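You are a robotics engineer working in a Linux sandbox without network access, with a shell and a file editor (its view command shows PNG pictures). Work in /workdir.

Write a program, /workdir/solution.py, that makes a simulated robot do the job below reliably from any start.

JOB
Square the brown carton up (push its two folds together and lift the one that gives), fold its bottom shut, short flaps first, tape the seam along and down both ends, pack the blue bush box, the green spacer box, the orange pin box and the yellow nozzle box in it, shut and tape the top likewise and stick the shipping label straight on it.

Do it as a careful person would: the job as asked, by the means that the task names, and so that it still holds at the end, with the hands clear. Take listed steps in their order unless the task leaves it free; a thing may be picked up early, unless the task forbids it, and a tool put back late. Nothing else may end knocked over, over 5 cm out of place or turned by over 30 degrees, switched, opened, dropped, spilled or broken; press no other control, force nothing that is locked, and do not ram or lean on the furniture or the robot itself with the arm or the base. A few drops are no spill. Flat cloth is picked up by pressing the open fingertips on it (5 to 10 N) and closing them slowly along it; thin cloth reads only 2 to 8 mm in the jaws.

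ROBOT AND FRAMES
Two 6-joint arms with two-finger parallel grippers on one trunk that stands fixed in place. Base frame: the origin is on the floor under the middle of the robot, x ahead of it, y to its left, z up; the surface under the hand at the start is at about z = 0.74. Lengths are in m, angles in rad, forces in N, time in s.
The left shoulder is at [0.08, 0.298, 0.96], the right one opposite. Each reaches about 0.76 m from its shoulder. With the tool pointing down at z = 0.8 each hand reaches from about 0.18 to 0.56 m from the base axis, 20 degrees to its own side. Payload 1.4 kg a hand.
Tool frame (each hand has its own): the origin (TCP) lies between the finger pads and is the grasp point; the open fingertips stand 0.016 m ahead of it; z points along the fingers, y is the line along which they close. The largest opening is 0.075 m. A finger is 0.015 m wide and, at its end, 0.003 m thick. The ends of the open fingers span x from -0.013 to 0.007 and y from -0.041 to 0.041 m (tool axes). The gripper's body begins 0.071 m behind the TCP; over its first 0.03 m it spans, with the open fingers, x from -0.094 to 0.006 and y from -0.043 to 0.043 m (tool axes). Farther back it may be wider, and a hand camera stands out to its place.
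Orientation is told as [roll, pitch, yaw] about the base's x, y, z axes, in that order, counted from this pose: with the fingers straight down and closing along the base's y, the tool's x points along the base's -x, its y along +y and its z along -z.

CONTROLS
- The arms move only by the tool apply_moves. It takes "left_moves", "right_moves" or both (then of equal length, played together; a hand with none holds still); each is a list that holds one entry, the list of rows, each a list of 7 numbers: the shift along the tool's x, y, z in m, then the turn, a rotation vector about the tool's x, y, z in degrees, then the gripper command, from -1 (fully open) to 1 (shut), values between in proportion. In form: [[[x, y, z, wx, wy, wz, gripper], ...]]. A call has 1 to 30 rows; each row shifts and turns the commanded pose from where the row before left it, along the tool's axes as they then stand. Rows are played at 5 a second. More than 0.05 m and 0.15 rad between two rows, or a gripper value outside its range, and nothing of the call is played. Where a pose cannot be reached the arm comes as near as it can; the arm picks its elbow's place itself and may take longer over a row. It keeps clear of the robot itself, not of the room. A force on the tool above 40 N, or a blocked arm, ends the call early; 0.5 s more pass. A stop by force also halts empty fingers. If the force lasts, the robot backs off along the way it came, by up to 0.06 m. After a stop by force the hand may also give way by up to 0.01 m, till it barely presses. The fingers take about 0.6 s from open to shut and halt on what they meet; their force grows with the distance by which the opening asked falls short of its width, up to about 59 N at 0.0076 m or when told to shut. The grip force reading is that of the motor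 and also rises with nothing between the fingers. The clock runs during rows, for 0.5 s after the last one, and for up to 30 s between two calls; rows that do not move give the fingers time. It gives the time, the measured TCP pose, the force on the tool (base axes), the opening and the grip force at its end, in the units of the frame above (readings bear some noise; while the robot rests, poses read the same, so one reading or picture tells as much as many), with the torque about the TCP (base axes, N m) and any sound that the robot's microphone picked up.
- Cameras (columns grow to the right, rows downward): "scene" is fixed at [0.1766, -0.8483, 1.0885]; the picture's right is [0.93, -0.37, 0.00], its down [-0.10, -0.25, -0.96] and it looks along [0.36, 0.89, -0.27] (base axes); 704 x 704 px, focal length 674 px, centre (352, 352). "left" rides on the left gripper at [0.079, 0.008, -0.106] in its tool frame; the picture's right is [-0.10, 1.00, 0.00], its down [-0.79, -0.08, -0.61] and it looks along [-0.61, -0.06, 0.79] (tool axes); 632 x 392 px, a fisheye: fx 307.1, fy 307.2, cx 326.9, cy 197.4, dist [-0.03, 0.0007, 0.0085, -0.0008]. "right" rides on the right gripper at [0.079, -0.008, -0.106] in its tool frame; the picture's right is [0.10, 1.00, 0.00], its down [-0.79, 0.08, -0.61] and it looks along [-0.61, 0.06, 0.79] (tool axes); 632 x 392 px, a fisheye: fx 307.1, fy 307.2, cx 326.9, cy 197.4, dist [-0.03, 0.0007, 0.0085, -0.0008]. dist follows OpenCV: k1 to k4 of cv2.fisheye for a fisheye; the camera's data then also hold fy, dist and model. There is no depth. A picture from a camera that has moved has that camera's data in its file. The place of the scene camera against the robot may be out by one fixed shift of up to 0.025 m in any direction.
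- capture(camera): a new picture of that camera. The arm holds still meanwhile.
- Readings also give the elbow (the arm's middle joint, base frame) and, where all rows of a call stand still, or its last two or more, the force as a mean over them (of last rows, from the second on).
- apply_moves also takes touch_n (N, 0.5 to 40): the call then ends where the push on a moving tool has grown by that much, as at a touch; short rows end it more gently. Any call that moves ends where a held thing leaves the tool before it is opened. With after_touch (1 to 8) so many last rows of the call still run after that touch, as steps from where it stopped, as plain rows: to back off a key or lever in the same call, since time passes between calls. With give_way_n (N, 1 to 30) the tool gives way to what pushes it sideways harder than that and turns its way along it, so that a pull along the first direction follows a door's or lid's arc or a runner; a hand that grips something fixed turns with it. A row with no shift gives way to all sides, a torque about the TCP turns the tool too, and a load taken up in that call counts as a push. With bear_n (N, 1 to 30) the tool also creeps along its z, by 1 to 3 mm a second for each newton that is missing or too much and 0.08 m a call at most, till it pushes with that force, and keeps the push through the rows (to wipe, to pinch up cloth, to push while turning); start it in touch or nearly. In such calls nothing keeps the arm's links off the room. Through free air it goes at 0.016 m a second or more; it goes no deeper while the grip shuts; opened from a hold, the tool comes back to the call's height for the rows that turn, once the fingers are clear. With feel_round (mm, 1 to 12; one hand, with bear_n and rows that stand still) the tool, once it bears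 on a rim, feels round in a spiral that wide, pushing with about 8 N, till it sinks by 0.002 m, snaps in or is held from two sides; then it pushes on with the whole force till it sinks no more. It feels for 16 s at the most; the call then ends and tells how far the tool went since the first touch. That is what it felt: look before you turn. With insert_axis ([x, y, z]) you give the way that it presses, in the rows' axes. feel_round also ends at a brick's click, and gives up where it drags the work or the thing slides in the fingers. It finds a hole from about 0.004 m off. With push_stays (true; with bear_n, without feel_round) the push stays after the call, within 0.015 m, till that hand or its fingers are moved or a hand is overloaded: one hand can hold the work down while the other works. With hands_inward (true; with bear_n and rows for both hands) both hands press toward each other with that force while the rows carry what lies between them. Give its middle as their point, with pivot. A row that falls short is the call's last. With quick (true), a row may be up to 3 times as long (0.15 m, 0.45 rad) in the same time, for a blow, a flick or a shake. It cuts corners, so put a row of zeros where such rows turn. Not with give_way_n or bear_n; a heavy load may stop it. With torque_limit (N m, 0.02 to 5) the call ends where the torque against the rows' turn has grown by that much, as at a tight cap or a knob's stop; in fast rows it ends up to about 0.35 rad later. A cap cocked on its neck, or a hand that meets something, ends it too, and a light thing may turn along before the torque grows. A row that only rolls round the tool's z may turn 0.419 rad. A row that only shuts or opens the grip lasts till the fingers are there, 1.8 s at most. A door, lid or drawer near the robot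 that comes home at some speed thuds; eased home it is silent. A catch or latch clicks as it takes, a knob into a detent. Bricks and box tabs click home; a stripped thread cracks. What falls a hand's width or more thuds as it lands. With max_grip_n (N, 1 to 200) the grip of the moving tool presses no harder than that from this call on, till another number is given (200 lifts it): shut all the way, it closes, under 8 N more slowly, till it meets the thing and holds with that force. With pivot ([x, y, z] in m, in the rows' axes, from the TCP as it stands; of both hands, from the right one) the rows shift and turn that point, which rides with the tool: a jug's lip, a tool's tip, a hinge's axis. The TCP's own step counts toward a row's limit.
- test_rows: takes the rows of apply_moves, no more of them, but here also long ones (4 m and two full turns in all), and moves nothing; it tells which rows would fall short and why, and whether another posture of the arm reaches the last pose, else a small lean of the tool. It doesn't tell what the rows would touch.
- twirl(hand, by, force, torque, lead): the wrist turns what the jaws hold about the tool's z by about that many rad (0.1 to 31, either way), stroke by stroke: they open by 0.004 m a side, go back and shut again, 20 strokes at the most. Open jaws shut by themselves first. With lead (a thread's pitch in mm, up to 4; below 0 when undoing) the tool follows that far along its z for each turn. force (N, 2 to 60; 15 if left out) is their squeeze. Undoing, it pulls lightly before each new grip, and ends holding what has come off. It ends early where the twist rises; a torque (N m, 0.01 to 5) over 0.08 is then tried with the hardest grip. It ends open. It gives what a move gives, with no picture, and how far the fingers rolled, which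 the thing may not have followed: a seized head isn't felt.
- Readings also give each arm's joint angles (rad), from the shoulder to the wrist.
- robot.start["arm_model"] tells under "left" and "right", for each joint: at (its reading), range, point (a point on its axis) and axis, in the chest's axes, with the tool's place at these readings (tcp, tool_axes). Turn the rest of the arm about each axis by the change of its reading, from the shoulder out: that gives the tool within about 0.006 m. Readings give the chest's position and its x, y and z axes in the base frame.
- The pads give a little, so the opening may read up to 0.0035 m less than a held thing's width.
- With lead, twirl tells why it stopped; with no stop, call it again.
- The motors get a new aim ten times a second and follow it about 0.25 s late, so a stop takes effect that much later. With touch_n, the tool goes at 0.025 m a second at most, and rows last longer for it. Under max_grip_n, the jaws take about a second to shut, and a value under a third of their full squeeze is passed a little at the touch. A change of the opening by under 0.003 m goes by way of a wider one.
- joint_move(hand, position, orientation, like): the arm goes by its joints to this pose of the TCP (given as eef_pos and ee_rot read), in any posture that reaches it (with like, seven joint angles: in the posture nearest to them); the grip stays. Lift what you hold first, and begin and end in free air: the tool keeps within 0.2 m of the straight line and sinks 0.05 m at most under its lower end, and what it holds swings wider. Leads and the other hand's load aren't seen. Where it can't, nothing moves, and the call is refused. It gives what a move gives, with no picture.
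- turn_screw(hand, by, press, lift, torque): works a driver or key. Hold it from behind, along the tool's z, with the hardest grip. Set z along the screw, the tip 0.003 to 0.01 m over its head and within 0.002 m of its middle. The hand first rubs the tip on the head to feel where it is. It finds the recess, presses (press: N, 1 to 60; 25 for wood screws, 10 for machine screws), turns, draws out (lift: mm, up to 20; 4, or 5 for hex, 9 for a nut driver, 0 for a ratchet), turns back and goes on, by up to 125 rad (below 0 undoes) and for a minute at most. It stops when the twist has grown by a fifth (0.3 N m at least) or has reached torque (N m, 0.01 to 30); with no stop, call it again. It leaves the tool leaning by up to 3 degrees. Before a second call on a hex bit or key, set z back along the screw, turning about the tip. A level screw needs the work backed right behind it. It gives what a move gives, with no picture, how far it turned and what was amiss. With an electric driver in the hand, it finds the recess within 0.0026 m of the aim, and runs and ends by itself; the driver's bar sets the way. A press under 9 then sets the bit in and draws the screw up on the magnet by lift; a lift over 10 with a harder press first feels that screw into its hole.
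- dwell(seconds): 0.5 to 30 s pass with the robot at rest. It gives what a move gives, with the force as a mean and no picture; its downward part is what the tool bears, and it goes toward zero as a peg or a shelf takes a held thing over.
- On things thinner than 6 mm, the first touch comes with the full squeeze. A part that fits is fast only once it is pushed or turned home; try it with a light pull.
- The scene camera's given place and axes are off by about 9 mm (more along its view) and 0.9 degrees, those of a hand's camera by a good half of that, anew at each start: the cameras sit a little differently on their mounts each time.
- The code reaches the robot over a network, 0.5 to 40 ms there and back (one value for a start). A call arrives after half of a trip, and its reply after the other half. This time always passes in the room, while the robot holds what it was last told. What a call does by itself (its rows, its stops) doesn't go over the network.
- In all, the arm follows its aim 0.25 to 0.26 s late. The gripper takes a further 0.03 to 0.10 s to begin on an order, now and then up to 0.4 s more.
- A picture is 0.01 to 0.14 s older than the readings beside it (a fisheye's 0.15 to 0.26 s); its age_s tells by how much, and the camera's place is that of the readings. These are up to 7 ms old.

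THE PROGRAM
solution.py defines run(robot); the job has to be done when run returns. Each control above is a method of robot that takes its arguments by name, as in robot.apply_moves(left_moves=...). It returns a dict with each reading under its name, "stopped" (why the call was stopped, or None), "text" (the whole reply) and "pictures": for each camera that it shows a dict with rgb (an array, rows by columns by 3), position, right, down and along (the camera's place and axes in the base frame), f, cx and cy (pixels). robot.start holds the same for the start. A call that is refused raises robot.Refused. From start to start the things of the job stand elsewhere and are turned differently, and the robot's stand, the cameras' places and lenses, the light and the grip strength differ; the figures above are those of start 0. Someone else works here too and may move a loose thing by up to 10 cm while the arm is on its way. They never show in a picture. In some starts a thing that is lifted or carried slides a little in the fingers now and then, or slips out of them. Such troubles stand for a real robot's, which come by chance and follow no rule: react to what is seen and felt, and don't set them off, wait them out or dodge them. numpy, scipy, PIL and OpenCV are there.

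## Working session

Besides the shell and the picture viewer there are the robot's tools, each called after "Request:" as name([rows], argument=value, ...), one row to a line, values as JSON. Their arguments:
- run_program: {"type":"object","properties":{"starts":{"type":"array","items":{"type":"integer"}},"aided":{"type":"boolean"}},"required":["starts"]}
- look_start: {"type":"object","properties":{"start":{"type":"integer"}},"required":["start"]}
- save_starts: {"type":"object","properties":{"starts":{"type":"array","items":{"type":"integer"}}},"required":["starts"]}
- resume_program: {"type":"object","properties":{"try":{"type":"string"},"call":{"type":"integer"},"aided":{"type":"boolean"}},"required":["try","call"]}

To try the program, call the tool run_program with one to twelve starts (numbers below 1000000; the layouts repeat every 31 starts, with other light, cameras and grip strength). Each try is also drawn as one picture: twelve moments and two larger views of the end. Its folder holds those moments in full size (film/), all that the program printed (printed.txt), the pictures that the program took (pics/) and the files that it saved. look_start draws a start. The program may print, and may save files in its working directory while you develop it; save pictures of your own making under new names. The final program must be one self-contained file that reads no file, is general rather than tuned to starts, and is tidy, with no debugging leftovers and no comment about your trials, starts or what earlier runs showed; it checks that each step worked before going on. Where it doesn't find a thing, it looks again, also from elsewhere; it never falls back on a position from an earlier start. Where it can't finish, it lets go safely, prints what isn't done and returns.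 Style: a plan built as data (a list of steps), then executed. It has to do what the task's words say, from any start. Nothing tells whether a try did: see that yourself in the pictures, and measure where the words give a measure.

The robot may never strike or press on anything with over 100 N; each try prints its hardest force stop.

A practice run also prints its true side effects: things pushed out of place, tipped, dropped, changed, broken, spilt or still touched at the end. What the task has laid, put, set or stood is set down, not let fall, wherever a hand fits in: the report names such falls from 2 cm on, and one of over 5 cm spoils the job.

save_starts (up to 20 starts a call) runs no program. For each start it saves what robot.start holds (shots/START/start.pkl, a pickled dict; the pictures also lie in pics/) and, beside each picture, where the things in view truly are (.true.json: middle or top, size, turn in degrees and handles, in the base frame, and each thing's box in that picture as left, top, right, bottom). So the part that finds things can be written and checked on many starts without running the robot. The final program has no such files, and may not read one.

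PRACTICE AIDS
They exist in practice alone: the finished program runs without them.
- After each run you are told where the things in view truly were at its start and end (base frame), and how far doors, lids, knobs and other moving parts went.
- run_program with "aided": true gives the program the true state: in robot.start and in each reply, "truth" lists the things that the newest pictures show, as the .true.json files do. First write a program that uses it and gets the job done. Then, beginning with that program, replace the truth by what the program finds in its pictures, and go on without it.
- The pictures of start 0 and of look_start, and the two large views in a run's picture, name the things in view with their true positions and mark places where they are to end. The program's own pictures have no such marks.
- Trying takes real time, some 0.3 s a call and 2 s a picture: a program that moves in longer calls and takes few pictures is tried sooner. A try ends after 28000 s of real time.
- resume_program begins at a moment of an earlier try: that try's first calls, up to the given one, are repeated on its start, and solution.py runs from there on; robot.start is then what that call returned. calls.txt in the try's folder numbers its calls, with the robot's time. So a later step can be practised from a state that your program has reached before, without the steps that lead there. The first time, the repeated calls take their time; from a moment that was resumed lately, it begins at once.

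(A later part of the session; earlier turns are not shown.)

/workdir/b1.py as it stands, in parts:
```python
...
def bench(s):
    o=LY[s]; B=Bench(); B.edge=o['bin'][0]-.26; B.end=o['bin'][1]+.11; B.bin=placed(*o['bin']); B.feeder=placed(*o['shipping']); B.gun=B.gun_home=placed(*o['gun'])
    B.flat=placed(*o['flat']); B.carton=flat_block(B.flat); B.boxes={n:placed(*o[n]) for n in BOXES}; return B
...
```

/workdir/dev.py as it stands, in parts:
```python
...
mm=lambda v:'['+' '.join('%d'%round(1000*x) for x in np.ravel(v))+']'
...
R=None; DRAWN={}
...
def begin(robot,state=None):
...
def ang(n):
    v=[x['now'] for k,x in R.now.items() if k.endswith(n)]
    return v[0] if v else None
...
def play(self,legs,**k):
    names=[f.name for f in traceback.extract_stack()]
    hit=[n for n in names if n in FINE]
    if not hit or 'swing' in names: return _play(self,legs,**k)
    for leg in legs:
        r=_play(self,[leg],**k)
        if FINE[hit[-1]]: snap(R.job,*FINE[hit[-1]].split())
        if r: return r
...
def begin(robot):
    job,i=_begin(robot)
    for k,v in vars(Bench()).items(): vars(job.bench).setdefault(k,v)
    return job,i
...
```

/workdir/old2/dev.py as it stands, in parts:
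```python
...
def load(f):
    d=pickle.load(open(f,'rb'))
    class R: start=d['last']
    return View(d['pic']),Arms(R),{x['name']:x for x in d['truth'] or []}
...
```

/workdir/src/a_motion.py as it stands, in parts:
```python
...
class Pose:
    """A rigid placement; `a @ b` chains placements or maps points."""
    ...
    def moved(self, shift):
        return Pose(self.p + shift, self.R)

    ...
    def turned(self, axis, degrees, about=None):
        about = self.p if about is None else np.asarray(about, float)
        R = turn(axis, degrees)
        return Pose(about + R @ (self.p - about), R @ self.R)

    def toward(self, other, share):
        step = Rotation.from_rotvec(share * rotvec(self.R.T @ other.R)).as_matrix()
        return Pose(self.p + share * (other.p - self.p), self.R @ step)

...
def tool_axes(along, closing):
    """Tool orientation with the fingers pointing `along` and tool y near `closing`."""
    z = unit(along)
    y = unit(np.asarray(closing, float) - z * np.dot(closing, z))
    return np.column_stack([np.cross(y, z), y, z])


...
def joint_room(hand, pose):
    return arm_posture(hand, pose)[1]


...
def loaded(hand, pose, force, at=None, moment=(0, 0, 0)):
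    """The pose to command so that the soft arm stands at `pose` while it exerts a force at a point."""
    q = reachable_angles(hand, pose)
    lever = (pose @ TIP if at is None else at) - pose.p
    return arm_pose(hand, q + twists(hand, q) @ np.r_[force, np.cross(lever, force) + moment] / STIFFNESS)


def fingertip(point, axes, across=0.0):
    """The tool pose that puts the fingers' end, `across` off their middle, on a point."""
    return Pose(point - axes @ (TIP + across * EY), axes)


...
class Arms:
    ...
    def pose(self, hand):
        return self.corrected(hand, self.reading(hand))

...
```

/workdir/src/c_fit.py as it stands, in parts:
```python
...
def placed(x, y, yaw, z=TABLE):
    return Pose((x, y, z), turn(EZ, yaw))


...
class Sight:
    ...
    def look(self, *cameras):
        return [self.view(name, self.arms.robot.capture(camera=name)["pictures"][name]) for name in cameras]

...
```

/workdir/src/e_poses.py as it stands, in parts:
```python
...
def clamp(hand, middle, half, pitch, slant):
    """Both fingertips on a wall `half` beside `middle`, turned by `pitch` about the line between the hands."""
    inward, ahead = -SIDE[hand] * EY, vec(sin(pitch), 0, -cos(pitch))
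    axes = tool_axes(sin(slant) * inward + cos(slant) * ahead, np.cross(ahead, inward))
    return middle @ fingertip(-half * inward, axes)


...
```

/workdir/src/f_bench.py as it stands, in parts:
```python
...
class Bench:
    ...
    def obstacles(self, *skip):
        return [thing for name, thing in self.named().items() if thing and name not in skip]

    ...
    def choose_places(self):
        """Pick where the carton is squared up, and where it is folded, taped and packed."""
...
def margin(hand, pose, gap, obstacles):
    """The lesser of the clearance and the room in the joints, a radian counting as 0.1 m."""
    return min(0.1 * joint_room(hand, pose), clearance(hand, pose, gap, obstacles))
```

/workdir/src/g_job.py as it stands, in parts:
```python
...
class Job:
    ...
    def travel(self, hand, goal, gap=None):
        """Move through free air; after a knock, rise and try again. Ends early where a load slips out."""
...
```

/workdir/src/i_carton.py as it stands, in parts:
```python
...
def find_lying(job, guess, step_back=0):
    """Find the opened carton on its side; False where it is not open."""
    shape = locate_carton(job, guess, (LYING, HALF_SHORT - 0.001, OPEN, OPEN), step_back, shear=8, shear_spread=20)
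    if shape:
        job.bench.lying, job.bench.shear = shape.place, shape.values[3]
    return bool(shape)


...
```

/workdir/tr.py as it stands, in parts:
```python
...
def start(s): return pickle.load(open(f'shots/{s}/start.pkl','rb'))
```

Request:
resume_program(try="071_start13", call=67, aided=true)

```text
start 13: the program ran to its end; ended at 279 s after 124 calls; force stops 0; side effects: none; picture: runs/073_start13/film.png
truly, at the start (base frame, m): brown carton middle [0.36, -0.191, 0.742], turned -68.0 degrees; blue bush box middle [0.354, 0.023, 0.759], turned 170.0 degrees; brown carton inside top [0.319, -0.208, 0.828], turned -68.0 degrees; green spacer box middle [0.275, 0.168, 0.757], turned -145.0 degrees; orange pin box middle [0.631, -0.095, 0.755], turned 76.0 degrees; yellow nozzle box middle [0.376, 0.14, 0.758], turned 77.0 degrees; shipping label middle [0.504, 0.081, 0.815], turned -73.0 degrees; brown carton front bottom flap middle [0.273, -0.227, 0.742], turned to 0.0 degrees (shut 90.0, open 0.0); brown carton left bottom flap middle [0.264, -0.193, 0.749], turned to 0.0 degrees (shut 90.0, open 0.0); brown carton left wall middle [0.347, -0.159, 0.749], turned to 2.0 degrees (shut 90.0, open 0.0); brown carton back bottom flap middle [0.338, -0.384, 0.752], turned to 0.0 degrees (shut 90.0, open 0.0); brown carton back wall middle [0.425, -0.348, 0.752], turned to 178.0 degrees (shut 90.0, open 0.0); brown carton right bottom flap middle [0.355, -0.415, 0.745], turned to -0.0 degrees (shut 90.0, open 0.0); brown carton right wall middle [0.438, -0.381, 0.745], turned to 2.0 degrees (shut 90.0, open 0.0); brown carton front top flap middle [0.447, -0.156, 0.742], turned to 0.0 degrees (shut 90.0, open 0.0); brown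 carton left top flap middle [0.43, -0.125, 0.749], turned to 0.0 degrees (shut 90.0, open 0.0)
truly, at the end (base frame, m): brown carton middle [0.351, -0.118, 0.754], turned -60.0 degrees; blue bush box middle [0.264, 0.335, 0.759], turned -150.0 degrees; green spacer box middle [0.275, 0.168, 0.757], turned -145.0 degrees; orange pin box middle [0.403, 0.064, 0.755], turned 89.0 degrees; brown carton left wall middle [0.309, -0.052, 0.842], turned to 65.1 degrees (shut 90.0, open 0.0); brown carton right wall middle [0.432, -0.261, 0.818], turned to 65.1 degrees (shut 90.0, open 0.0); brown carton right top flap middle [0.509, -0.216, 0.821], turned to -0.0 degrees (shut 90.0, open 0.0); brown carton left bottom flap middle [0.231, -0.097, 0.839], turned to -0.5 degrees (shut 90.0, open 0.0); brown carton left top flap middle [0.387, -0.008, 0.844], turned to 1.2 degrees (shut 90.0, open 0.0); brown carton right bottom flap middle [0.354, -0.306, 0.815], turned to 0.8 degrees (shut 90.0, open 0.0); brown carton back wall middle [0.39, -0.195, 0.905], turned to 114.9 degrees (shut 90.0, open 0.0); brown carton back top flap middle [0.471, -0.148, 0.908], turned to 0.2 degrees (shut 90.0, open 0.0); brown carton front bottom flap middle [0.27, -0.166, 0.753], turned to 1.7 degrees (shut 90.0, open 0.0); brown carton back bottom flap middle [0.309, -0.242, 0.902], turned to -0.2 degrees (shut 90.0, open 0.0); brown carton front top flap middle [0.432, -0.071, 0.759], turned to 2.0 degrees (shut 90.0, open 0.0); label feeder middle [0.529, 0.088, 0.777], turned -73.0 degrees
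truly, parts that move: brown carton front bottom flap turns from 90 (shut) to 0 (open) degrees: 0 at the start, 0 to 1.7 on the way, 1.7 at the end; brown carton left bottom flap turns from 90 (shut) to 0 (open) degrees: 0 at the start, -0.6 to 0 on the way, -0.5 at the end; brown carton left wall turns from 90 (shut) to 0 (open) degrees: 2 at the start, 2 to 88.2 on the way, 65.1 at the end; brown carton back bottom flap turns from 90 (shut) to 0 (open) degrees: 0 at the start, -0.2 to 1.6 on the way, -0.2 at the end; brown carton back wall turns from 90 (shut) to 0 (open) degrees: 178 at the start, 91.8 to 178 on the way, 114.9 at the end; brown carton right bottom flap turns from 90 (shut) to 0 (open) degrees: -0 at the start, -0 to 1.2 on the way, 0.8 at the end; brown carton right wall turns from 90 (shut) to 0 (open) degrees: 2 at the start, 2 to 88.2 on the way, 65.1 at the end; brown carton front top flap turns from 90 (shut) to 0 (open) degrees: 0 at the start, 0 to 2 on the way, 2 at the end
from 071_start13/state_03_67_132.4.pk 0.0008
35 0.05  F2 z0 rw88 sp255 F4 z6 rw86 sp254 F6 z33 rw62 sp236 F10 z60 rw52 sp216 room ['0.08', '0.61']
45 0.05  F2 z43 rw66 sp243 F4 z45 rw62 sp239 F6 z45 rw60 sp234 F10 z54 rw58 sp225 room ['-0.05', '0.55']
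50 0.05  F2 z34 rw66 sp244 F4 z45 rw64 sp240 F6 z31 rw61 sp235 F10 z42 rw58 sp227 room ['-0.14', '0.50']
55 0.05  F2 z33 rw66 sp244 F4 z34 rw63 sp241 F6 z37 rw61 sp235 F10 z35 rw59 sp229 room ['-0.24', '0.05']
60 0.05  F2 z32 rw66 sp243 F4 z31 rw63 sp238 F6 z38 rw64 sp237 F10 z47 rw61 sp229 room ['-0.33', '-0.57']
68 0.05  F2 z32 rw71 sp243 F4 z37 rw69 sp239 F6 z31 rw69 sp237 F10 z46 rw63 sp230 room ['-0.38', '-1.24']
45 0  F2 z28 rw74 sp246 F4 z39 rw65 sp239 F6 z38 rw65 sp239 F10 z21 rw59 sp227 room ['-0.72', '-0.34']
60 0  F2 z23 rw71 sp245 F4 z32 rw69 sp242 F6 z36 rw65 sp237 F10 z28 rw60 sp230 room ['-0.52', '-0.63']
```

```bash
cd /workdir && cat > solution.py <<'E'
import sys; sys.path.insert(0,'/workdir')
from dev import *
import dev
def run(robot):
    job,i=begin(robot); A=job.arms; B=job.bench; R=dev.R
    mid=lambda up=0: B.lying@Pose((0,0,HALF_SHORT+.02+up))
    for h in HANDS: job.travel(h,clamp(h,mid(),HALF_LONG+.03,40,65),.05)
    for slant,gap in ((68,.05),(60,.05),(52,.05),(45,.05),(35,.05),(60,0),(45,0),(35,0)):
        o=''
        for F in (12,8,5,3):
            c=lambda h,up,half=HALF_LONG+.007*cos(slant): clamp(h,mid(up),half,40,slant)
            L=lambda up:{h:loaded(h,c(h,up),-F*SIDE[h]*B.lying.R[:,1]) for h in HANDS}
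            A.play([{**{h:c(h,0,HALF_LONG+.015) for h in HANDS},'left_gap':gap,'right_gap':gap},{**L(0),'rows':3}],speed=.1)
            z0=[A.pose(h)@TIP for h in HANDS]
            A.play([L(.014)],speed=.1)
            job.sight.look(*HANDS)
            o+='\n  F%d wall%s hand%s rw%d sp%d'%(F,mm([R.now['brown carton %s wall'%h]['centre'][2]-.8285 for h in HANDS]),mm([(A.pose(h)@TIP-z)[2] for h,z in zip(HANDS,z0)]),ang('right wall') or 0,1000*np.linalg.norm(A.pose('left')@TIP-A.pose('right')@TIP))
            A.play([L(.0),{h:c(h,0,HALF_LONG+.015) for h in HANDS}],speed=.1)
        print(slant,gap,'room',['%.2f'%joint_room(h,c(h,0)) for h in HANDS],o); find_lying(job,B.lying)
E
```

```text
(no output)
```

Request:
resume_program(try="071_start13", call=67, aided=true)

```text
start 13: the program ran to its end; ended at 260 s after 188 calls; force stops 0; side effects: none; picture: runs/074_start13/film.png
truly, at the start (base frame, m): brown carton middle [0.36, -0.191, 0.742], turned -68.0 degrees; blue bush box middle [0.354, 0.023, 0.759], turned 170.0 degrees; brown carton inside top [0.319, -0.208, 0.828], turned -68.0 degrees; green spacer box middle [0.275, 0.168, 0.757], turned -145.0 degrees; orange pin box middle [0.631, -0.095, 0.755], turned 76.0 degrees; yellow nozzle box middle [0.376, 0.14, 0.758], turned 77.0 degrees; shipping label middle [0.504, 0.081, 0.815], turned -73.0 degrees; brown carton front bottom flap middle [0.273, -0.227, 0.742], turned to 0.0 degrees (shut 90.0, open 0.0); brown carton left bottom flap middle [0.264, -0.193, 0.749], turned to 0.0 degrees (shut 90.0, open 0.0); brown carton left wall middle [0.347, -0.159, 0.749], turned to 2.0 degrees (shut 90.0, open 0.0); brown carton back bottom flap middle [0.338, -0.384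, 0.752], turned to 0.0 degrees (shut 90.0, open 0.0); brown carton back wall middle [0.425, -0.348, 0.752], turned to 178.0 degrees (shut 90.0, open 0.0); brown carton right bottom flap middle [0.355, -0.415, 0.745], turned to -0.0 degrees (shut 90.0, open 0.0); brown carton right wall middle [0.438, -0.381, 0.745], turned to 2.0 degrees (shut 90.0, open 0.0); brown carton front top flap middle [0.447, -0.156, 0.742], turned to 0.0 degrees (shut 90.0, open 0.0); brown carton left top flap middle [0.43, -0.125, 0.749], turned to 0.0 degrees (shut 90.0, open 0.0)
truly, at the end (base frame, m): brown carton middle [0.395, -0.204, 0.742], turned -90.0 degrees; blue bush box middle [0.264, 0.335, 0.759], turned -150.0 degrees; green spacer box middle [0.275, 0.168, 0.757], turned -145.0 degrees; orange pin box middle [0.402, 0.062, 0.755], turned 88.0 degrees; yellow nozzle box middle [0.376, 0.14, 0.758], turned 77.0 degrees; brown carton left wall middle [0.394, -0.112, 0.824], turned to 69.5 degrees (shut 90.0, open 0.0); brown carton right wall middle [0.395, -0.355, 0.823], turned to 69.5 degrees (shut 90.0, open 0.0); brown carton left bottom flap middle [0.304, -0.112, 0.824], turned to -0.6 degrees (shut 90.0, open 0.0); brown carton right bottom flap middle [0.305, -0.355, 0.823], turned to 0.8 degrees (shut 90.0, open 0.0); brown carton left top flap middle [0.484, -0.112, 0.824], turned to 0.0 degrees (shut 90.0, open 0.0); brown carton right top flap middle [0.485, -0.355, 0.823], turned to -0.0 degrees (shut 90.0, open 0.0); brown carton back wall middle [0.395, -0.263, 0.905], turned to 110.5 degrees (shut 90.0, open 0.0); brown carton back bottom flap middle [0.301, -0.264, 0.904], turned to 1.4 degrees (shut 90.0, open 0.0); brown carton front bottom flap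 middle [0.301, -0.204, 0.742], turned to 0.8 degrees (shut 90.0, open 0.0); brown carton back top flap middle [0.489, -0.263, 0.905], turned to 0.0 degrees (shut 90.0, open 0.0); brown carton front top flap middle [0.489, -0.204, 0.742], turned to 1.0 degrees (shut 90.0, open 0.0)
truly, parts that move: brown carton front bottom flap turns from 90 (shut) to 0 (open) degrees: 0 at the start, 0 to 1.2 on the way, 0.8 at the end; brown carton left bottom flap turns from 90 (shut) to 0 (open) degrees: 0 at the start, -0.6 to 0 on the way, -0.6 at the end; brown carton left wall turns from 90 (shut) to 0 (open) degrees: 2 at the start, 2 to 88.6 on the way, 69.5 at the end; brown carton back bottom flap turns from 90 (shut) to 0 (open) degrees: 0 at the start, 0 to 1.9 on the way, 1.4 at the end; brown carton back wall turns from 90 (shut) to 0 (open) degrees: 178 at the start, 91.4 to 178 on the way, 110.5 at the end; brown carton right bottom flap turns from 90 (shut) to 0 (open) degrees: -0 at the start, -0 to 0.9 on the way, 0.8 at the end; brown carton right wall turns from 90 (shut) to 0 (open) degrees: 2 at the start, 2 to 88.6 on the way, 69.5 at the end; brown carton front top flap turns from 90 (shut) to 0 (open) degrees: 0 at the start, 0 to 1.2 on the way, 1 at the end
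from 071_start13/state_03_67_132.4.pk 0.0008
68 0.05 room ['0.04', '0.22'] 
  F12 wall[10 12] hand[11 12] rw88 sp249
  F8 wall[8 13] hand[10 13] rw87 sp251
  F5 wall[8 12] hand[10 12] rw87 sp251
  F3 wall[8 13] hand[10 13] rw87 sp252
60 0.05 room ['0.10', '0.43'] 
  F12 wall[8 13] hand[9 13] rw86 sp250
  F8 wall[7 13] hand[9 13] rw86 sp252
  F5 wall[9 13] hand[10 14] rw86 sp253
  F3 wall[7 11] hand[10 12] rw87 sp254
52 0.05 room ['0.12', '0.48'] 
  F12 wall[7 12] hand[9 13] rw87 sp250
  F8 wall[6 13] hand[8 13] rw87 sp252
  F5 wall[8 13] hand[9 13] rw87 sp254
  F3 wall[6 11] hand[8 12] rw87 sp254
45 0.05 room ['0.13', '0.54'] 
  F12 wall[12 62] hand[11 16] rw66 sp242
  F8 wall[7 49] hand[9 14] rw69 sp245
  F5 wall[5 27] hand[8 13] rw75 sp252
  F3 wall[4 9] hand[8 14] rw80 sp256
35 0.05 room ['0.04', '0.65'] 
  F12 wall[10 70] hand[11 15] rw59 sp232
  F8 wall[8 56] hand[11 14] rw66 sp242
  F5 wall[5 31] hand[8 14] rw73 sp251
  F3 wall[4 8] hand[7 15] rw80 sp257
60 0 room ['-0.04', '0.25'] 
  F12 wall[5 10] hand[7 12] rw79 sp249
  F8 wall[5 9] hand[7 12] rw78 sp250
  F5 wall[6 9] hand[10 12] rw78 sp252
  F3 wall[-1 -1] hand[10 12] rw79 sp253
45 0 room ['-0.03', '0.55'] 
  F12 wall[7 51] hand[12 13] rw58 sp231
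  F8 wall[-4 26] hand[10 13] rw62 sp240
  F5 wall[-5 8] hand[10 14] rw65 sp249
  F3 wall[-4 -1] hand[9 14] rw70 sp254
35 0 room ['-0.08', '0.65'] 
  F12 wall[-5 51] hand[14 13] rw53 sp222
  F8 wall[-6 19] hand[13 14] rw61 sp243
  F5 wall[-4 17] hand[10 13] rw65 sp246
  F3 wall[-4 1] hand[10 13] rw70 sp255
```

```bash
cd /workdir && cat b1.py; python3 -c "
import pickle
L=pickle.load(open('layouts.pk','rb')); print(type(L), len(L)); print(list(L.items())[0] if isinstance(L,dict) else L[0])" | cut -c1-900
```

```text
from dev import *
LY=pickle.load(open('layouts.pk','rb'))
LY[24]['gun'][0]=.5; LY[3]['bin'][0]=.57
def bench(s):
    o=LY[s]; B=Bench(); B.edge=o['bin'][0]-.26; B.end=o['bin'][1]+.11; B.bin=placed(*o['bin']); B.feeder=placed(*o['shipping']); B.gun=B.gun_home=placed(*o['gun'])
    B.flat=placed(*o['flat']); B.carton=flat_block(B.flat); B.boxes={n:placed(*o[n]) for n in BOXES}; return B
if __name__=='__main__':
  for s in map(int,sys.argv[1:]):
    t=time.time(); B=bench(s); B.choose_places(); o='%d e%.2f sq%s %d w%s'%(s,B.edge,B.squaring.p[:2].round(2),round(B.squaring.yaw),B.work.p[:2].round(2))
    for _ in range(7):
        todo=[n for n in BOXES if B.in_the_way(n,B.boxes[n]) or not B.handy(n,B.boxes[n])]
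        if not todo: break
        for h,n in product(HANDS,todo):
            r=B.route_for(n,h)
            if r: break
        if not r and B.flat and not any(B.in_the_way(n,B.boxes[n]) for n in todo): B.flat=None; B.stand(B.work.moved(.1*EZ)); o+=' LATER'; continue
        if not r: o+=' STUCK %s'%[(n,B.boxes[n].p[:2].round(2).tolist()) for n in todo]; break
        g=B.boxes[n].inv()@r[0][0]
        o+=' | %s%s l%.0f r%.0f->%s'%(h[0].upper(),n[0],np.degrees(np.arccos(-r[0][2].R[2,2])),np.degrees(np.arcsin(g.R[2,1])),r[1].p[:2].round(2)); B.boxes[n]=r[1]
    print(o,'%.0fs'%(time.time()-t),flush=True)
<class 'dict'> 31
(0, {'flat': array([ 0.45461991, -0.12466747,  0.28399703]), 'gun': array([ 0.38715885, -0.48410565, 10.81874641]), 'bin': array([0.52 , 0.415, 0.   ]), 'blue': array([  0.367,   0.144, -64.   ]), 'green': array([  0.307,   0.296, -65.   ]), 'orange': array([  0.516,   0.154, -23.   ]), 'yellow': array([  0.435,   0.281, -84.   ]), 'shipping': array([0.62 , 0.205, 0.   ])})
```

```bash
cd /workdir && cat > b3.py <<'E'
from b1 import *
if not os.path.exists('benches.pk'):
    BS={}
    for s in range(31): BS[s]=B=bench(s); B.choose_places()
    pickle.dump(BS,open('benches.pk','wb'))
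BS=pickle.load(open('benches.pk','rb'))
def cl(hand,middle,half,pitch,slant,flip):
    inward, ahead = -SIDE[hand] * EY, vec(sin(pitch), 0, -cos(pitch))
    return middle @ fingertip(-half * inward, tool_axes(sin(slant) * inward + cos(slant) * ahead, flip*np.cross(ahead, inward)))
def first(choices,score,enough):
    best=(-9,None)
    for c in choices:
        s=score(c)
        if s>best[0]: best=(s,c)
        if s>=enough: break
    return best
def plan(h,way,half,obs,slants,flips):
    def sc(st):
        w=1
        for i in (0,len(way)-1,3,5,2,4,6):
            pl,r=way[i]
            w=min(w,first(slants,lambda s:min(margin(h,cl(h,pl,half+o,st[0]-r,s,st[1]),.05,obs) for o in ((0,.025) if i in(0,len(way)-1) else (0,))),.015)[0])
            if w<-.02: break
        return w
    return first([(p,f) for f in flips for p in (70,80,60,90,50,100,40,110)],sc,.015)
def mk(start,end,heights):
    way=[(placed(*start.toward(end, s).p[:2], start.toward(end, s).yaw, z), 90 * s) for s, z in zip(np.linspace(0,1,len(heights)),heights)]
    return [(start,0),*way,(end,90)]
if __name__=='__main__':
  for s,B in BS.items():
    obs=B.obstacles('carton',*BOXES); x,y,_=B.work.p; o='%2d e%.2f w%s sq%s%3d bin%.2f'%(s,B.edge,mm(B.work.p[:2]),mm(B.squaring.p[:2]),B.squaring.yaw,B.bin.p[1])
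    on=placed(x + 0.03, y, -22, TABLE + HALF_LONG)
    for way,half in ((mk(B.squaring@Pose((0,0,.108)),placed(x+.03,(B.squaring.p[1]+y)/2,-12,TABLE+HALF_TUBE),(0.87, 0.9, 0.925, 0.93, 0.93, 0.92, 0.9)),HALF_LONG),
      (mk(placed(x,y,-28,TABLE+HALF_TUBE),on,(0.89, 0.92, 0.935, 0.94, 0.93, 0.91, 0.88)),HALF_SHORT),
      (mk(on@Pose(-.025*EX),placed(x, y, -25, TABLE + HALF_SHUT + .025),(0.88, 0.9, 0.905, 0.9, 0.89, 0.865, 0.835)),HALF_SHORT)):
        o+=' |'
        for h in HANDS:
            m,st=plan(h,way,half,obs,(62,56,70,80),(1,-1)); o+=' %3d(%3d%s)'%(1000*m,st[0],' f'[st[1]<0])
    print(o,flush=True)
E
time python3 b3.py
```

```text
 0 e0.26 w[390 -120] sq[370 -20]  0 bin0.41 |   3( 70 )  30( 60 ) |  24( 90 )  13( 40 ) |  20( 80 )  17( 50 )
 1 e0.21 w[390 -120] sq[370 -80] -7 bin0.36 |   5( 70 )  19( 70 ) |  19( 90 )  13( 40 ) |  15( 90 )  17( 50 )
 2 e0.26 w[390 -120] sq[370 -20]  0 bin0.41 |   3( 70 )  30( 60 ) |  24( 90 )  13( 40 ) |  20( 80 )  17( 50 )
 3 e0.31 w[420 -100] sq[410 -100]-14 bin0.41 |  22( 80 )  16( 60 ) |   9( 90f)   7( 40f) |  20( 90 )  14( 40f)
 4 e0.26 w[390 -120] sq[390 -120]  0 bin0.27 |  -1( 70 )  17( 70 ) |   1( 80 )  13( 40 ) |   7( 80f)  17( 50 )
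 5 e0.31 w[420 -100] sq[430 -160]  0 bin0.27 |   8( 70f)  15( 70 ) |  -1( 90f)   7( 40f) |  -7( 90f)  14( 40f)
 6 e0.26 w[380 -120] sq[390 -120]  0 bin0.27 |   3( 60 )  17( 70 ) |   6( 80f)   9( 40 ) |   7( 80f)  17( 40 )
 7 e0.26 w[390 -120] sq[410 -180] -7 bin0.27 |  14( 70f)  15( 70 ) |   1( 80 )  13( 40 ) |   7( 80f)  17( 50 )
 8 e0.26 w[390 -120] sq[390 -80]  0 bin0.32 |  -1( 70 )  15( 70 ) |  18( 90 )  13( 40 ) |  15( 80f)  17( 50 )
 9 e0.26 w[390 -120] sq[390 -80] -7 bin0.36 |  15( 70 )  21( 70 ) |  24( 90 )  13( 40 ) |  21( 90 )  17( 50 )
10 e0.21 w[390 -120] sq[370 -180] -7 bin0.27 |  11( 60f)  15( 70 ) |   1( 80 )  13( 40 ) |   0( 80f)  17( 50 )
11 e0.26 w[390 -120] sq[370 -80] -7 bin0.41 |  16( 70 )  19( 70 ) |  24( 90 )  13( 40 ) |  21( 80 )  17( 50 )
12 e0.26 w[390 -120] sq[370 -120] -7 bin0.27 |   7( 70 )  18( 70 ) |   1( 80 )  13( 40 ) |   7( 80f)  17( 50 )
13 e0.21 w[390 -120] sq[370 -220]-14 bin0.27 |  16( 70f)  11( 70 ) |   1( 80 )  13( 40 ) | -14( 80f)  17( 50 )
14 e0.31 w[420 -100] sq[410 -120]-14 bin0.27 |  -5( 80f)  21( 70 ) |  -1( 90f)   7( 40f) |  -7( 90f)  14( 40f)
15 e0.26 w[390 -120] sq[390 -160] -7 bin0.27 |  11( 60f)  16( 70 ) |   1( 80 )  13( 40 ) |   7( 80f)  17( 50 )
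16 e0.26 w[390 -120] sq[410 -160] -7 bin0.27 |  11( 70f)  17( 70 ) |   1( 80 )  13( 40 ) |   7( 80f)  17( 50 )
17 e0.21 w[390 -120] sq[370 -220]-14 bin0.27 |  18( 70f)  11( 70 ) |   1( 80 )  13( 40 ) |   0( 80f)  17( 50 )
18 e0.31 w[420 -100] sq[450 -160]  0 bin0.27 |   8( 70f)  16( 70 ) |  -1( 90f)   7( 40f) |  -7( 90f)  14( 40f)
19 e0.26 w[390 -120] sq[390 -120]  0 bin0.27 |  -1( 70 )  17( 70 ) |   1( 80 )  13( 40 ) |   7( 80f)  17( 50 )
20 e0.26 w[390 -120] sq[410 -180] -7 bin0.27 |  14( 70f)  15( 70 ) |   1( 80 )  13( 40 ) |   7( 80f)  17( 50 )
21 e0.21 w[390 -120] sq[370 -140] -7 bin0.27 |   6( 60f)  16( 70 ) |   1( 80 )  13( 40 ) |   0( 80f)  17( 50 )
22 e0.36 w[470 -50] sq[460 -140]  0 bin0.27 |   0( 90 )  18( 70 ) | -24( 90 )  17( 50f) | -22( 70 )  17( 60f)
23 e0.31 w[420 -100] sq[410 -120]-14 bin0.41 |  22( 80 )  21( 70 ) |   9( 90f)   7( 40f) |  20( 90 )  14( 40f)
24 e0.36 w[470 -50] sq[460 -140]  0 bin0.27 |   0( 90 )  18( 70 ) | -24( 90 )  17( 50f) | -22( 70 )  17( 60f)
25 e0.26 w[390 -120] sq[390 -60]  0 bin0.41 |   5( 70 )  19( 70 ) |  24( 90 )  13( 40 ) |  21( 90 )  17( 50 )
26 e0.36 w[470 -50] sq[460 -120]  0 bin0.27 |  -3( 90 )  21( 70 ) | -24( 90 )  17( 50f) | -22( 70 )  17( 60f)
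27 e0.21 w[390 -120] sq[370 -160] -7 bin0.32 |  13( 60 )  15( 70 ) |  11( 90 )  13( 40 ) |  15( 80f)  17( 50 )
28 e0.31 w[420 -100] sq[410 -160] -7 bin0.36 |  15( 70 )  17( 70 ) |   9( 90f)   7( 40f) |  20( 90 )  14( 40f)
29 e0.31 w[420 -100] sq[450 -160]  0 bin0.27 |   8( 70f)  16( 70 ) |  -1( 90f)   7( 40f) |  -7( 90f)  14( 40f)
30 e0.31 w[420 -100] sq[410 -140]  0 bin0.27 |   4( 70 )  16( 70 ) |  -1( 90f)   7( 40f) |  -7( 90f)  14( 40f)
real	0m46.382s
user	0m46.478s
sys	0m0.061s
```

```bash
cd /workdir && cat > solution.py <<'E'
import sys; sys.path.insert(0,'/workdir')
from dev import *
import dev
def run(robot):
    job,i=begin(robot); A=job.arms; B=job.bench; R=dev.R
    start=B.lying@Pose((0,0,HALF_SHORT+.02)); end=placed(.42,-.19,-12,TABLE+HALF_TUBE)
    hs=(0.87, 0.9, 0.925, 0.93, 0.93, 0.92, 0.9)
    way=[(start,0)]+[(placed(*start.toward(end, s).p[:2], start.toward(end, s).yaw, z), 90 * s) for s, z in zip(np.linspace(0,1,7),hs)]+[(end,90)]
    c=lambda h,pl,r,off=0: clamp(h,pl,HALF_LONG+.002+off,*((25,62) if h=='left' else (70-r,62)))
    for h in HANDS: job.travel(h,c(h,start,0,.025),.06*(h=='right'))
    A.play([{h:c(h,start,0) for h in HANDS}],speed=.1)
    for pl,r in way:
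        A.play([{h:loaded(h,c(h,pl,r),-9*SIDE[h]*pl.R[:,1]) for h in HANDS}],speed=.1,spin=25)
        job.sight.look(*HANDS,'scene'); T=R.T; g=lambda n:pl.inv()@vec(*T['brown carton '+n]['centre'])
        d=g('right bottom flap')-g('right top flap')
        print(r,'roll %.0f'%np.degrees(np.arctan2(d[2],-d[0])),mm(g('left wall')),mm(g('right wall')),'rw',ang('right wall'),[mm(pl.inv()@A.pose(h)@TIP) for h in HANDS],['%.2f'%joint_room(h,c(h,pl,r)) for h in HANDS])
    A.play([{h:c(h,end,90,.025) for h in HANDS}],speed=.1)
E
```

```text
(no output)
```

Request:
resume_program(try="071_start13", call=67, aided=true)

```text
start 13: the program ran to its end; ended at 162 s after 41 calls; force stops 0; side effects: none; picture: runs/075_start13/film.png
truly, at the start (base frame, m): brown carton middle [0.36, -0.191, 0.742], turned -68.0 degrees; blue bush box middle [0.354, 0.023, 0.759], turned 170.0 degrees; brown carton inside top [0.319, -0.208, 0.828], turned -68.0 degrees; green spacer box middle [0.275, 0.168, 0.757], turned -145.0 degrees; orange pin box middle [0.631, -0.095, 0.755], turned 76.0 degrees; yellow nozzle box middle [0.376, 0.14, 0.758], turned 77.0 degrees; shipping label middle [0.504, 0.081, 0.815], turned -73.0 degrees; brown carton front bottom flap middle [0.273, -0.227, 0.742], turned to 0.0 degrees (shut 90.0, open 0.0); brown carton left bottom flap middle [0.264, -0.193, 0.749], turned to 0.0 degrees (shut 90.0, open 0.0); brown carton left wall middle [0.347, -0.159, 0.749], turned to 2.0 degrees (shut 90.0, open 0.0); brown carton back bottom flap middle [0.338, -0.384, 0.752], turned to 0.0 degrees (shut 90.0, open 0.0); brown carton back wall middle [0.425, -0.348, 0.752], turned to 178.0 degrees (shut 90.0, open 0.0);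 brown carton right bottom flap middle [0.355, -0.415, 0.745], turned to -0.0 degrees (shut 90.0, open 0.0); brown carton right wall middle [0.438, -0.381, 0.745], turned to 2.0 degrees (shut 90.0, open 0.0); brown carton front top flap middle [0.447, -0.156, 0.742], turned to 0.0 degrees (shut 90.0, open 0.0); brown carton left top flap middle [0.43, -0.125, 0.749], turned to 0.0 degrees (shut 90.0, open 0.0)
truly, at the end (base frame, m): brown carton middle [0.308, -0.166, 0.876], turned -99.0 degrees; blue bush box middle [0.264, 0.335, 0.759], turned -150.0 degrees; orange pin box middle [0.402, 0.062, 0.755], turned 88.0 degrees; yellow nozzle box middle [0.376, 0.14, 0.758], turned 77.0 degrees; shipping label middle [0.504, 0.081, 0.815], turned -73.0 degrees; brown carton right wall middle [0.373, -0.305, 0.876], turned to 86.1 degrees (shut 90.0, open 0.0); brown carton left wall middle [0.412, -0.065, 0.876], turned to 86.1 degrees (shut 90.0, open 0.0); brown carton right bottom flap middle [0.373, -0.305, 0.966], turned to 0.8 degrees (shut 90.0, open 0.0); brown carton left bottom flap middle [0.412, -0.064, 0.966], turned to -0.6 degrees (shut 90.0, open 0.0); brown carton left top flap middle [0.412, -0.065, 0.787], turned to 0.0 degrees (shut 90.0, open 0.0); brown carton right top flap middle [0.373, -0.305, 0.787], turned to -0.0 degrees (shut 90.0, open 0.0); brown carton back wall middle [0.477, -0.204, 0.876], turned to 93.9 degrees (shut 90.0, open 0.0); label feeder middle [0.529, 0.088, 0.777], turned -73.0 degrees; brown carton back bottom flap middle [0.477, -0.204, 0.97], turned to 0.0 degrees (shut 90.0, open 0.0); brown carton back top flap middle [0.477, -0.204, 0.783], turned to 0.0 degrees (shut 90.0, open 0.0); brown carton front bottom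 flap middle [0.308, -0.166, 0.97], turned to 0.9 degrees (shut 90.0, open 0.0)
truly, parts that move: brown carton front bottom flap turns from 90 (shut) to 0 (open) degrees: 0 at the start, 0 to 0.9 on the way, 0.9 at the end; brown carton left bottom flap turns from 90 (shut) to 0 (open) degrees: 0 at the start, -0.6 to 0 on the way, -0.6 at the end; brown carton left wall turns from 90 (shut) to 0 (open) degrees: 2 at the start, 2 to 90.1 on the way, 86.1 at the end; brown carton back bottom flap turns from 90 (shut) to 0 (open) degrees: 0 at the start, 0 to 0 on the way, 0 at the end; brown carton back wall turns from 90 (shut) to 0 (open) degrees: 178 at the start, 89.9 to 178 on the way, 93.9 at the end; brown carton right bottom flap turns from 90 (shut) to 0 (open) degrees: -0 at the start, -0 to 0.8 on the way, 0.8 at the end; brown carton right wall turns from 90 (shut) to 0 (open) degrees: 2 at the start, 2 to 90.1 on the way, 86.1 at the end; brown carton front top flap turns from 90 (shut) to 0 (open) degrees: 0 at the start, 0 to 0.3 on the way, 0.3 at the end
from 071_start13/state_03_67_132.4.pk 0.0008
0 roll 0 [-1 122 -20] [-4 -121 -20] rw 90.1 ['[-1 124 5]', '[1 -127 2]'] ['-0.03', '0.21']
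0.0 roll 0 [-3 123 -25] [-5 -121 -22] rw 89.8 ['[-2 125 1]', '[0 -127 -1]'] ['-0.03', '0.21']
15.0 roll 15 [-9 122 -28] [-10 -122 -21] rw 88.9 ['[-2 125 -2]', '[0 -127 0]'] ['-0.01', '0.30']
30.0 roll 30 [-15 123 -26] [-14 -121 -18] rw 88.6 ['[-2 125 -1]', '[1 -126 0]'] ['0.02', '0.36']
45.0 roll 44 [-22 122 -24] [-17 -122 -15] rw 87.8 ['[-4 125 -2]', '[1 -126 1]'] ['0.05', '0.30']
60.0 roll 59 [-26 122 -19] [-21 -122 -11] rw 87.7 ['[-2 125 -1]', '[1 -126 0]'] ['0.08', '0.20']
75.0 roll 74 [-31 120 -10] [-22 -122 -6] rw 87.4 ['[-3 124 1]', '[2 -127 0]'] ['0.11', '0.11']
90.0 roll 89 [-34 121 -5] [-21 -122 -1] rw 85.6 ['[-3 124 0]', '[2 -127 0]'] ['0.14', '0.02']
90 roll 90 [-33 121 -1] [-21 -122 0] rw 86.1 ['[-2 124 4]', '[2 -127 1]'] ['0.14', '0.08']
```

```bash
cd /workdir && cat > b4.py <<'E'
from b3 import *
def plan(h,way,half,obs,rolls):
    def sc(st):
        w=1
        for i in (0,len(way)-1,3,5,2,4,6):
            pl,r=way[i]
            w=min(w,*(margin(h,cl(h,pl,half+o,st[0]-r*st[2],st[1],1),.06*rolls,obs) for o in ((0,.02) if i in(0,len(way)-1) else (0,))))
            if w<-.005: break
        return w
    return first([(p,s,1) for s in (62,56,70) for p in (70,80,60,90,50,100,40,30)] if rolls else [(p,s,k) for s in (62,56,70) for p,k in ((30,0),(45,0),(60,0),(15,0),(70,.5),(50,.5),(90,.5),(0,0))],sc,.015)
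seen=set()
for s,B in BS.items():
    obs=B.obstacles('carton',*BOXES); x,y,_=B.work.p; o='%2d w%s sq%s%3d bin%.2f'%(s,mm(B.work.p[:2]),mm(B.squaring.p[:2]),B.squaring.yaw,B.bin.p[1])
    st=[B.squaring@Pose((0,0,.108)),placed(x,y,-28,TABLE+HALF_TUBE+.01)]
    for k,(e0,half,hs) in enumerate(((placed(x+.03,(B.squaring.p[1]+y)/2,-12,TABLE+HALF_TUBE),HALF_LONG,(0.87, 0.9, 0.925, 0.93, 0.93, 0.92, 0.9)),
      (placed(x + 0.03, y, -22, TABLE + HALF_LONG),HALF_SHORT,(0.89, 0.92, 0.935, 0.94, 0.93, 0.91, 0.88)),
      (placed(x, y, -25, TABLE + HALF_SHUT + .025),HALF_SHORT,(0.88, 0.9, 0.905, 0.9, 0.89, 0.865, 0.835)))):
        key=(k,round(B.edge,2),round(B.bin.p[1],2))
        if k and key in seen: continue
        seen.add(key); res={}
        def sc(c):
            way=mk(st[k],e0.moved(c[1]*EY).turned(EZ,c[2]),hs); res[c]=[plan(h,way,half,obs,h==c[0]) for h in HANDS]; return min(r[0] for r in res[c])
        m,c=first(list(product(('right',),(0,-.04),(0,10,-10))),sc,.012)
        o+=' |%3d %s %d %d '%(1000*m,c[0][0],1000*c[1],c[2])+' '.join('%d%s'%(1000*a,str(b).replace(' ','')) for a,b in res[c])
        if k==1: st.append(e0.moved(c[1]*EY).turned(EZ,c[2])@Pose(-.025*EX))
    print(o,flush=True)
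E
time python3 b4.py
```

```text
 0 w[390 -120] sq[370 -20]  0 bin0.41 | 24 r 0 0 24(30,62,0) 31(60,62,1) | 11 r 0 0 39(30,62,0) 11(30,62,1) | 15 r 0 0 24(30,62,0) 15(50,62,1)
 1 w[390 -120] sq[370 -80] -7 bin0.36 | 17 r 0 0 17(15,62,0) 20(70,62,1) | 11 r -40 -10 22(30,62,0) 11(30,56,1) | 11 r 0 0 21(30,56,0) 11(30,62,1)
 2 w[390 -120] sq[370 -20]  0 bin0.41 | 24 r 0 0 24(30,62,0) 31(60,62,1)
 3 w[420 -100] sq[410 -100]-14 bin0.41 | 18 r 0 0 42(30,62,0) 18(60,62,1) | 10 r 0 10 33(30,62,0) 10(50,62,1) | 17 r 0 0 24(30,62,0) 17(30,56,1)
 4 w[390 -120] sq[390 -120]  0 bin0.27 | 15 r 0 0 15(50,56,0.5) 17(70,56,1) | 12 r -40 0 16(30,62,0) 12(40,70,1) | 16 r 0 0 17(50,56,0.5) 16(60,62,1)
 5 w[420 -100] sq[430 -160]  0 bin0.27 | 15 r 0 0 15(70,62,0.5) 16(70,56,1) | 10 r 0 10 18(30,56,0) 10(50,62,1) | 16 r -40 0 16(30,56,0) 16(60,62,1)
 6 w[380 -120] sq[390 -120]  0 bin0.27 | 15 r 0 0 15(50,56,0.5) 16(60,62,1)
 7 w[390 -120] sq[410 -180] -7 bin0.27 | 16 r 0 0 16(45,56,0) 16(70,56,1)
 8 w[390 -120] sq[390 -80]  0 bin0.32 | 15 r 0 0 15(30,56,0) 16(70,62,1) | 12 r -40 0 30(30,62,0) 12(40,70,1) | 16 r 0 0 19(30,62,0) 16(60,62,1)
 9 w[390 -120] sq[390 -80] -7 bin0.36 | 17 r 0 0 17(15,62,0) 22(70,62,1) | 12 r -40 0 39(30,62,0) 12(40,70,1) | 16 r 0 0 24(30,62,0) 16(60,62,1)
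10 w[390 -120] sq[370 -180] -7 bin0.27 | 13 r 0 0 13(50,56,0.5) 15(70,56,1) | 11 r 0 0 11(15,56,0) 11(30,62,1) | 15 r -40 10 16(30,56,0) 15(50,62,1)
11 w[390 -120] sq[370 -80] -7 bin0.41 | 20 r 0 0 31(30,62,0) 20(70,62,1)
12 w[390 -120] sq[370 -120] -7 bin0.27 |  9 r -40 0 9(60,56,0) 16(70,56,1)
13 w[390 -120] sq[370 -220]-14 bin0.27 |  9 r 0 0 9(45,56,0) 12(70,56,1)
14 w[420 -100] sq[410 -120]-14 bin0.27 |  7 r 0 0 7(0,56,0) 22(70,62,1)
15 w[390 -120] sq[390 -160] -7 bin0.27 |  9 r 0 0 9(30,56,0) 16(70,56,1)
16 w[390 -120] sq[410 -160] -7 bin0.27 | 11 r 0 0 11(30,56,0) 17(70,56,1)
17 w[390 -120] sq[370 -220]-14 bin0.27 | 12 r 0 0 17(45,56,0) 12(70,56,1)
18 w[420 -100] sq[450 -160]  0 bin0.27 | 15 r 0 0 15(70,62,0.5) 16(70,56,1)
19 w[390 -120] sq[390 -120]  0 bin0.27 | 15 r 0 0 15(50,56,0.5) 17(70,56,1)
20 w[390 -120] sq[410 -180] -7 bin0.27 | 16 r 0 0 16(45,56,0) 16(70,56,1)
21 w[390 -120] sq[370 -140] -7 bin0.27 |  6 r 0 0 6(15,56,0) 16(70,56,1)
22 w[470 -50] sq[460 -140]  0 bin0.27 | 13 r -40 0 17(70,62,0.5) 13(80,56,1) |  1 r -40 10 16(50,56,0.5) 1(60,56,1) | -6 r 0 10 -6(70,56,0.5) 14(40,56,1)
23 w[420 -100] sq[410 -120]-14 bin0.41 | 22 r 0 0 41(30,62,0) 22(70,62,1)
24 w[470 -50] sq[460 -140]  0 bin0.27 | 13 r -40 0 17(70,62,0.5) 13(80,56,1)
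25 w[390 -120] sq[390 -60]  0 bin0.41 | 20 r 0 0 21(30,62,0) 20(70,62,1)
26 w[470 -50] sq[460 -120]  0 bin0.27 | 15 r -40 0 17(50,62,0.5) 15(70,56,1)
27 w[390 -120] sq[370 -160] -7 bin0.32 | 15 r 0 0 25(60,62,0) 15(70,56,1) | 12 r -40 0 24(30,62,0) 12(40,70,1) | 16 r 0 0 21(60,56,0) 16(60,62,1)
28 w[420 -100] sq[410 -160] -7 bin0.36 | 17 r 0 0 18(45,62,0) 17(70,56,1) | 10 r 0 10 33(30,62,0) 10(50,62,1) | 17 r 0 0 24(30,62,0) 17(30,56,1)
29 w[420 -100] sq[450 -160]  0 bin0.27 | 15 r 0 0 15(70,62,0.5) 16(70,56,1)
30 w[420 -100] sq[410 -140]  0 bin0.27 | 13 r 0 0 13(50,56,0.5) 16(70,56,1)
real	0m13.015s
user	0m13.162s
sys	0m0.044s
```

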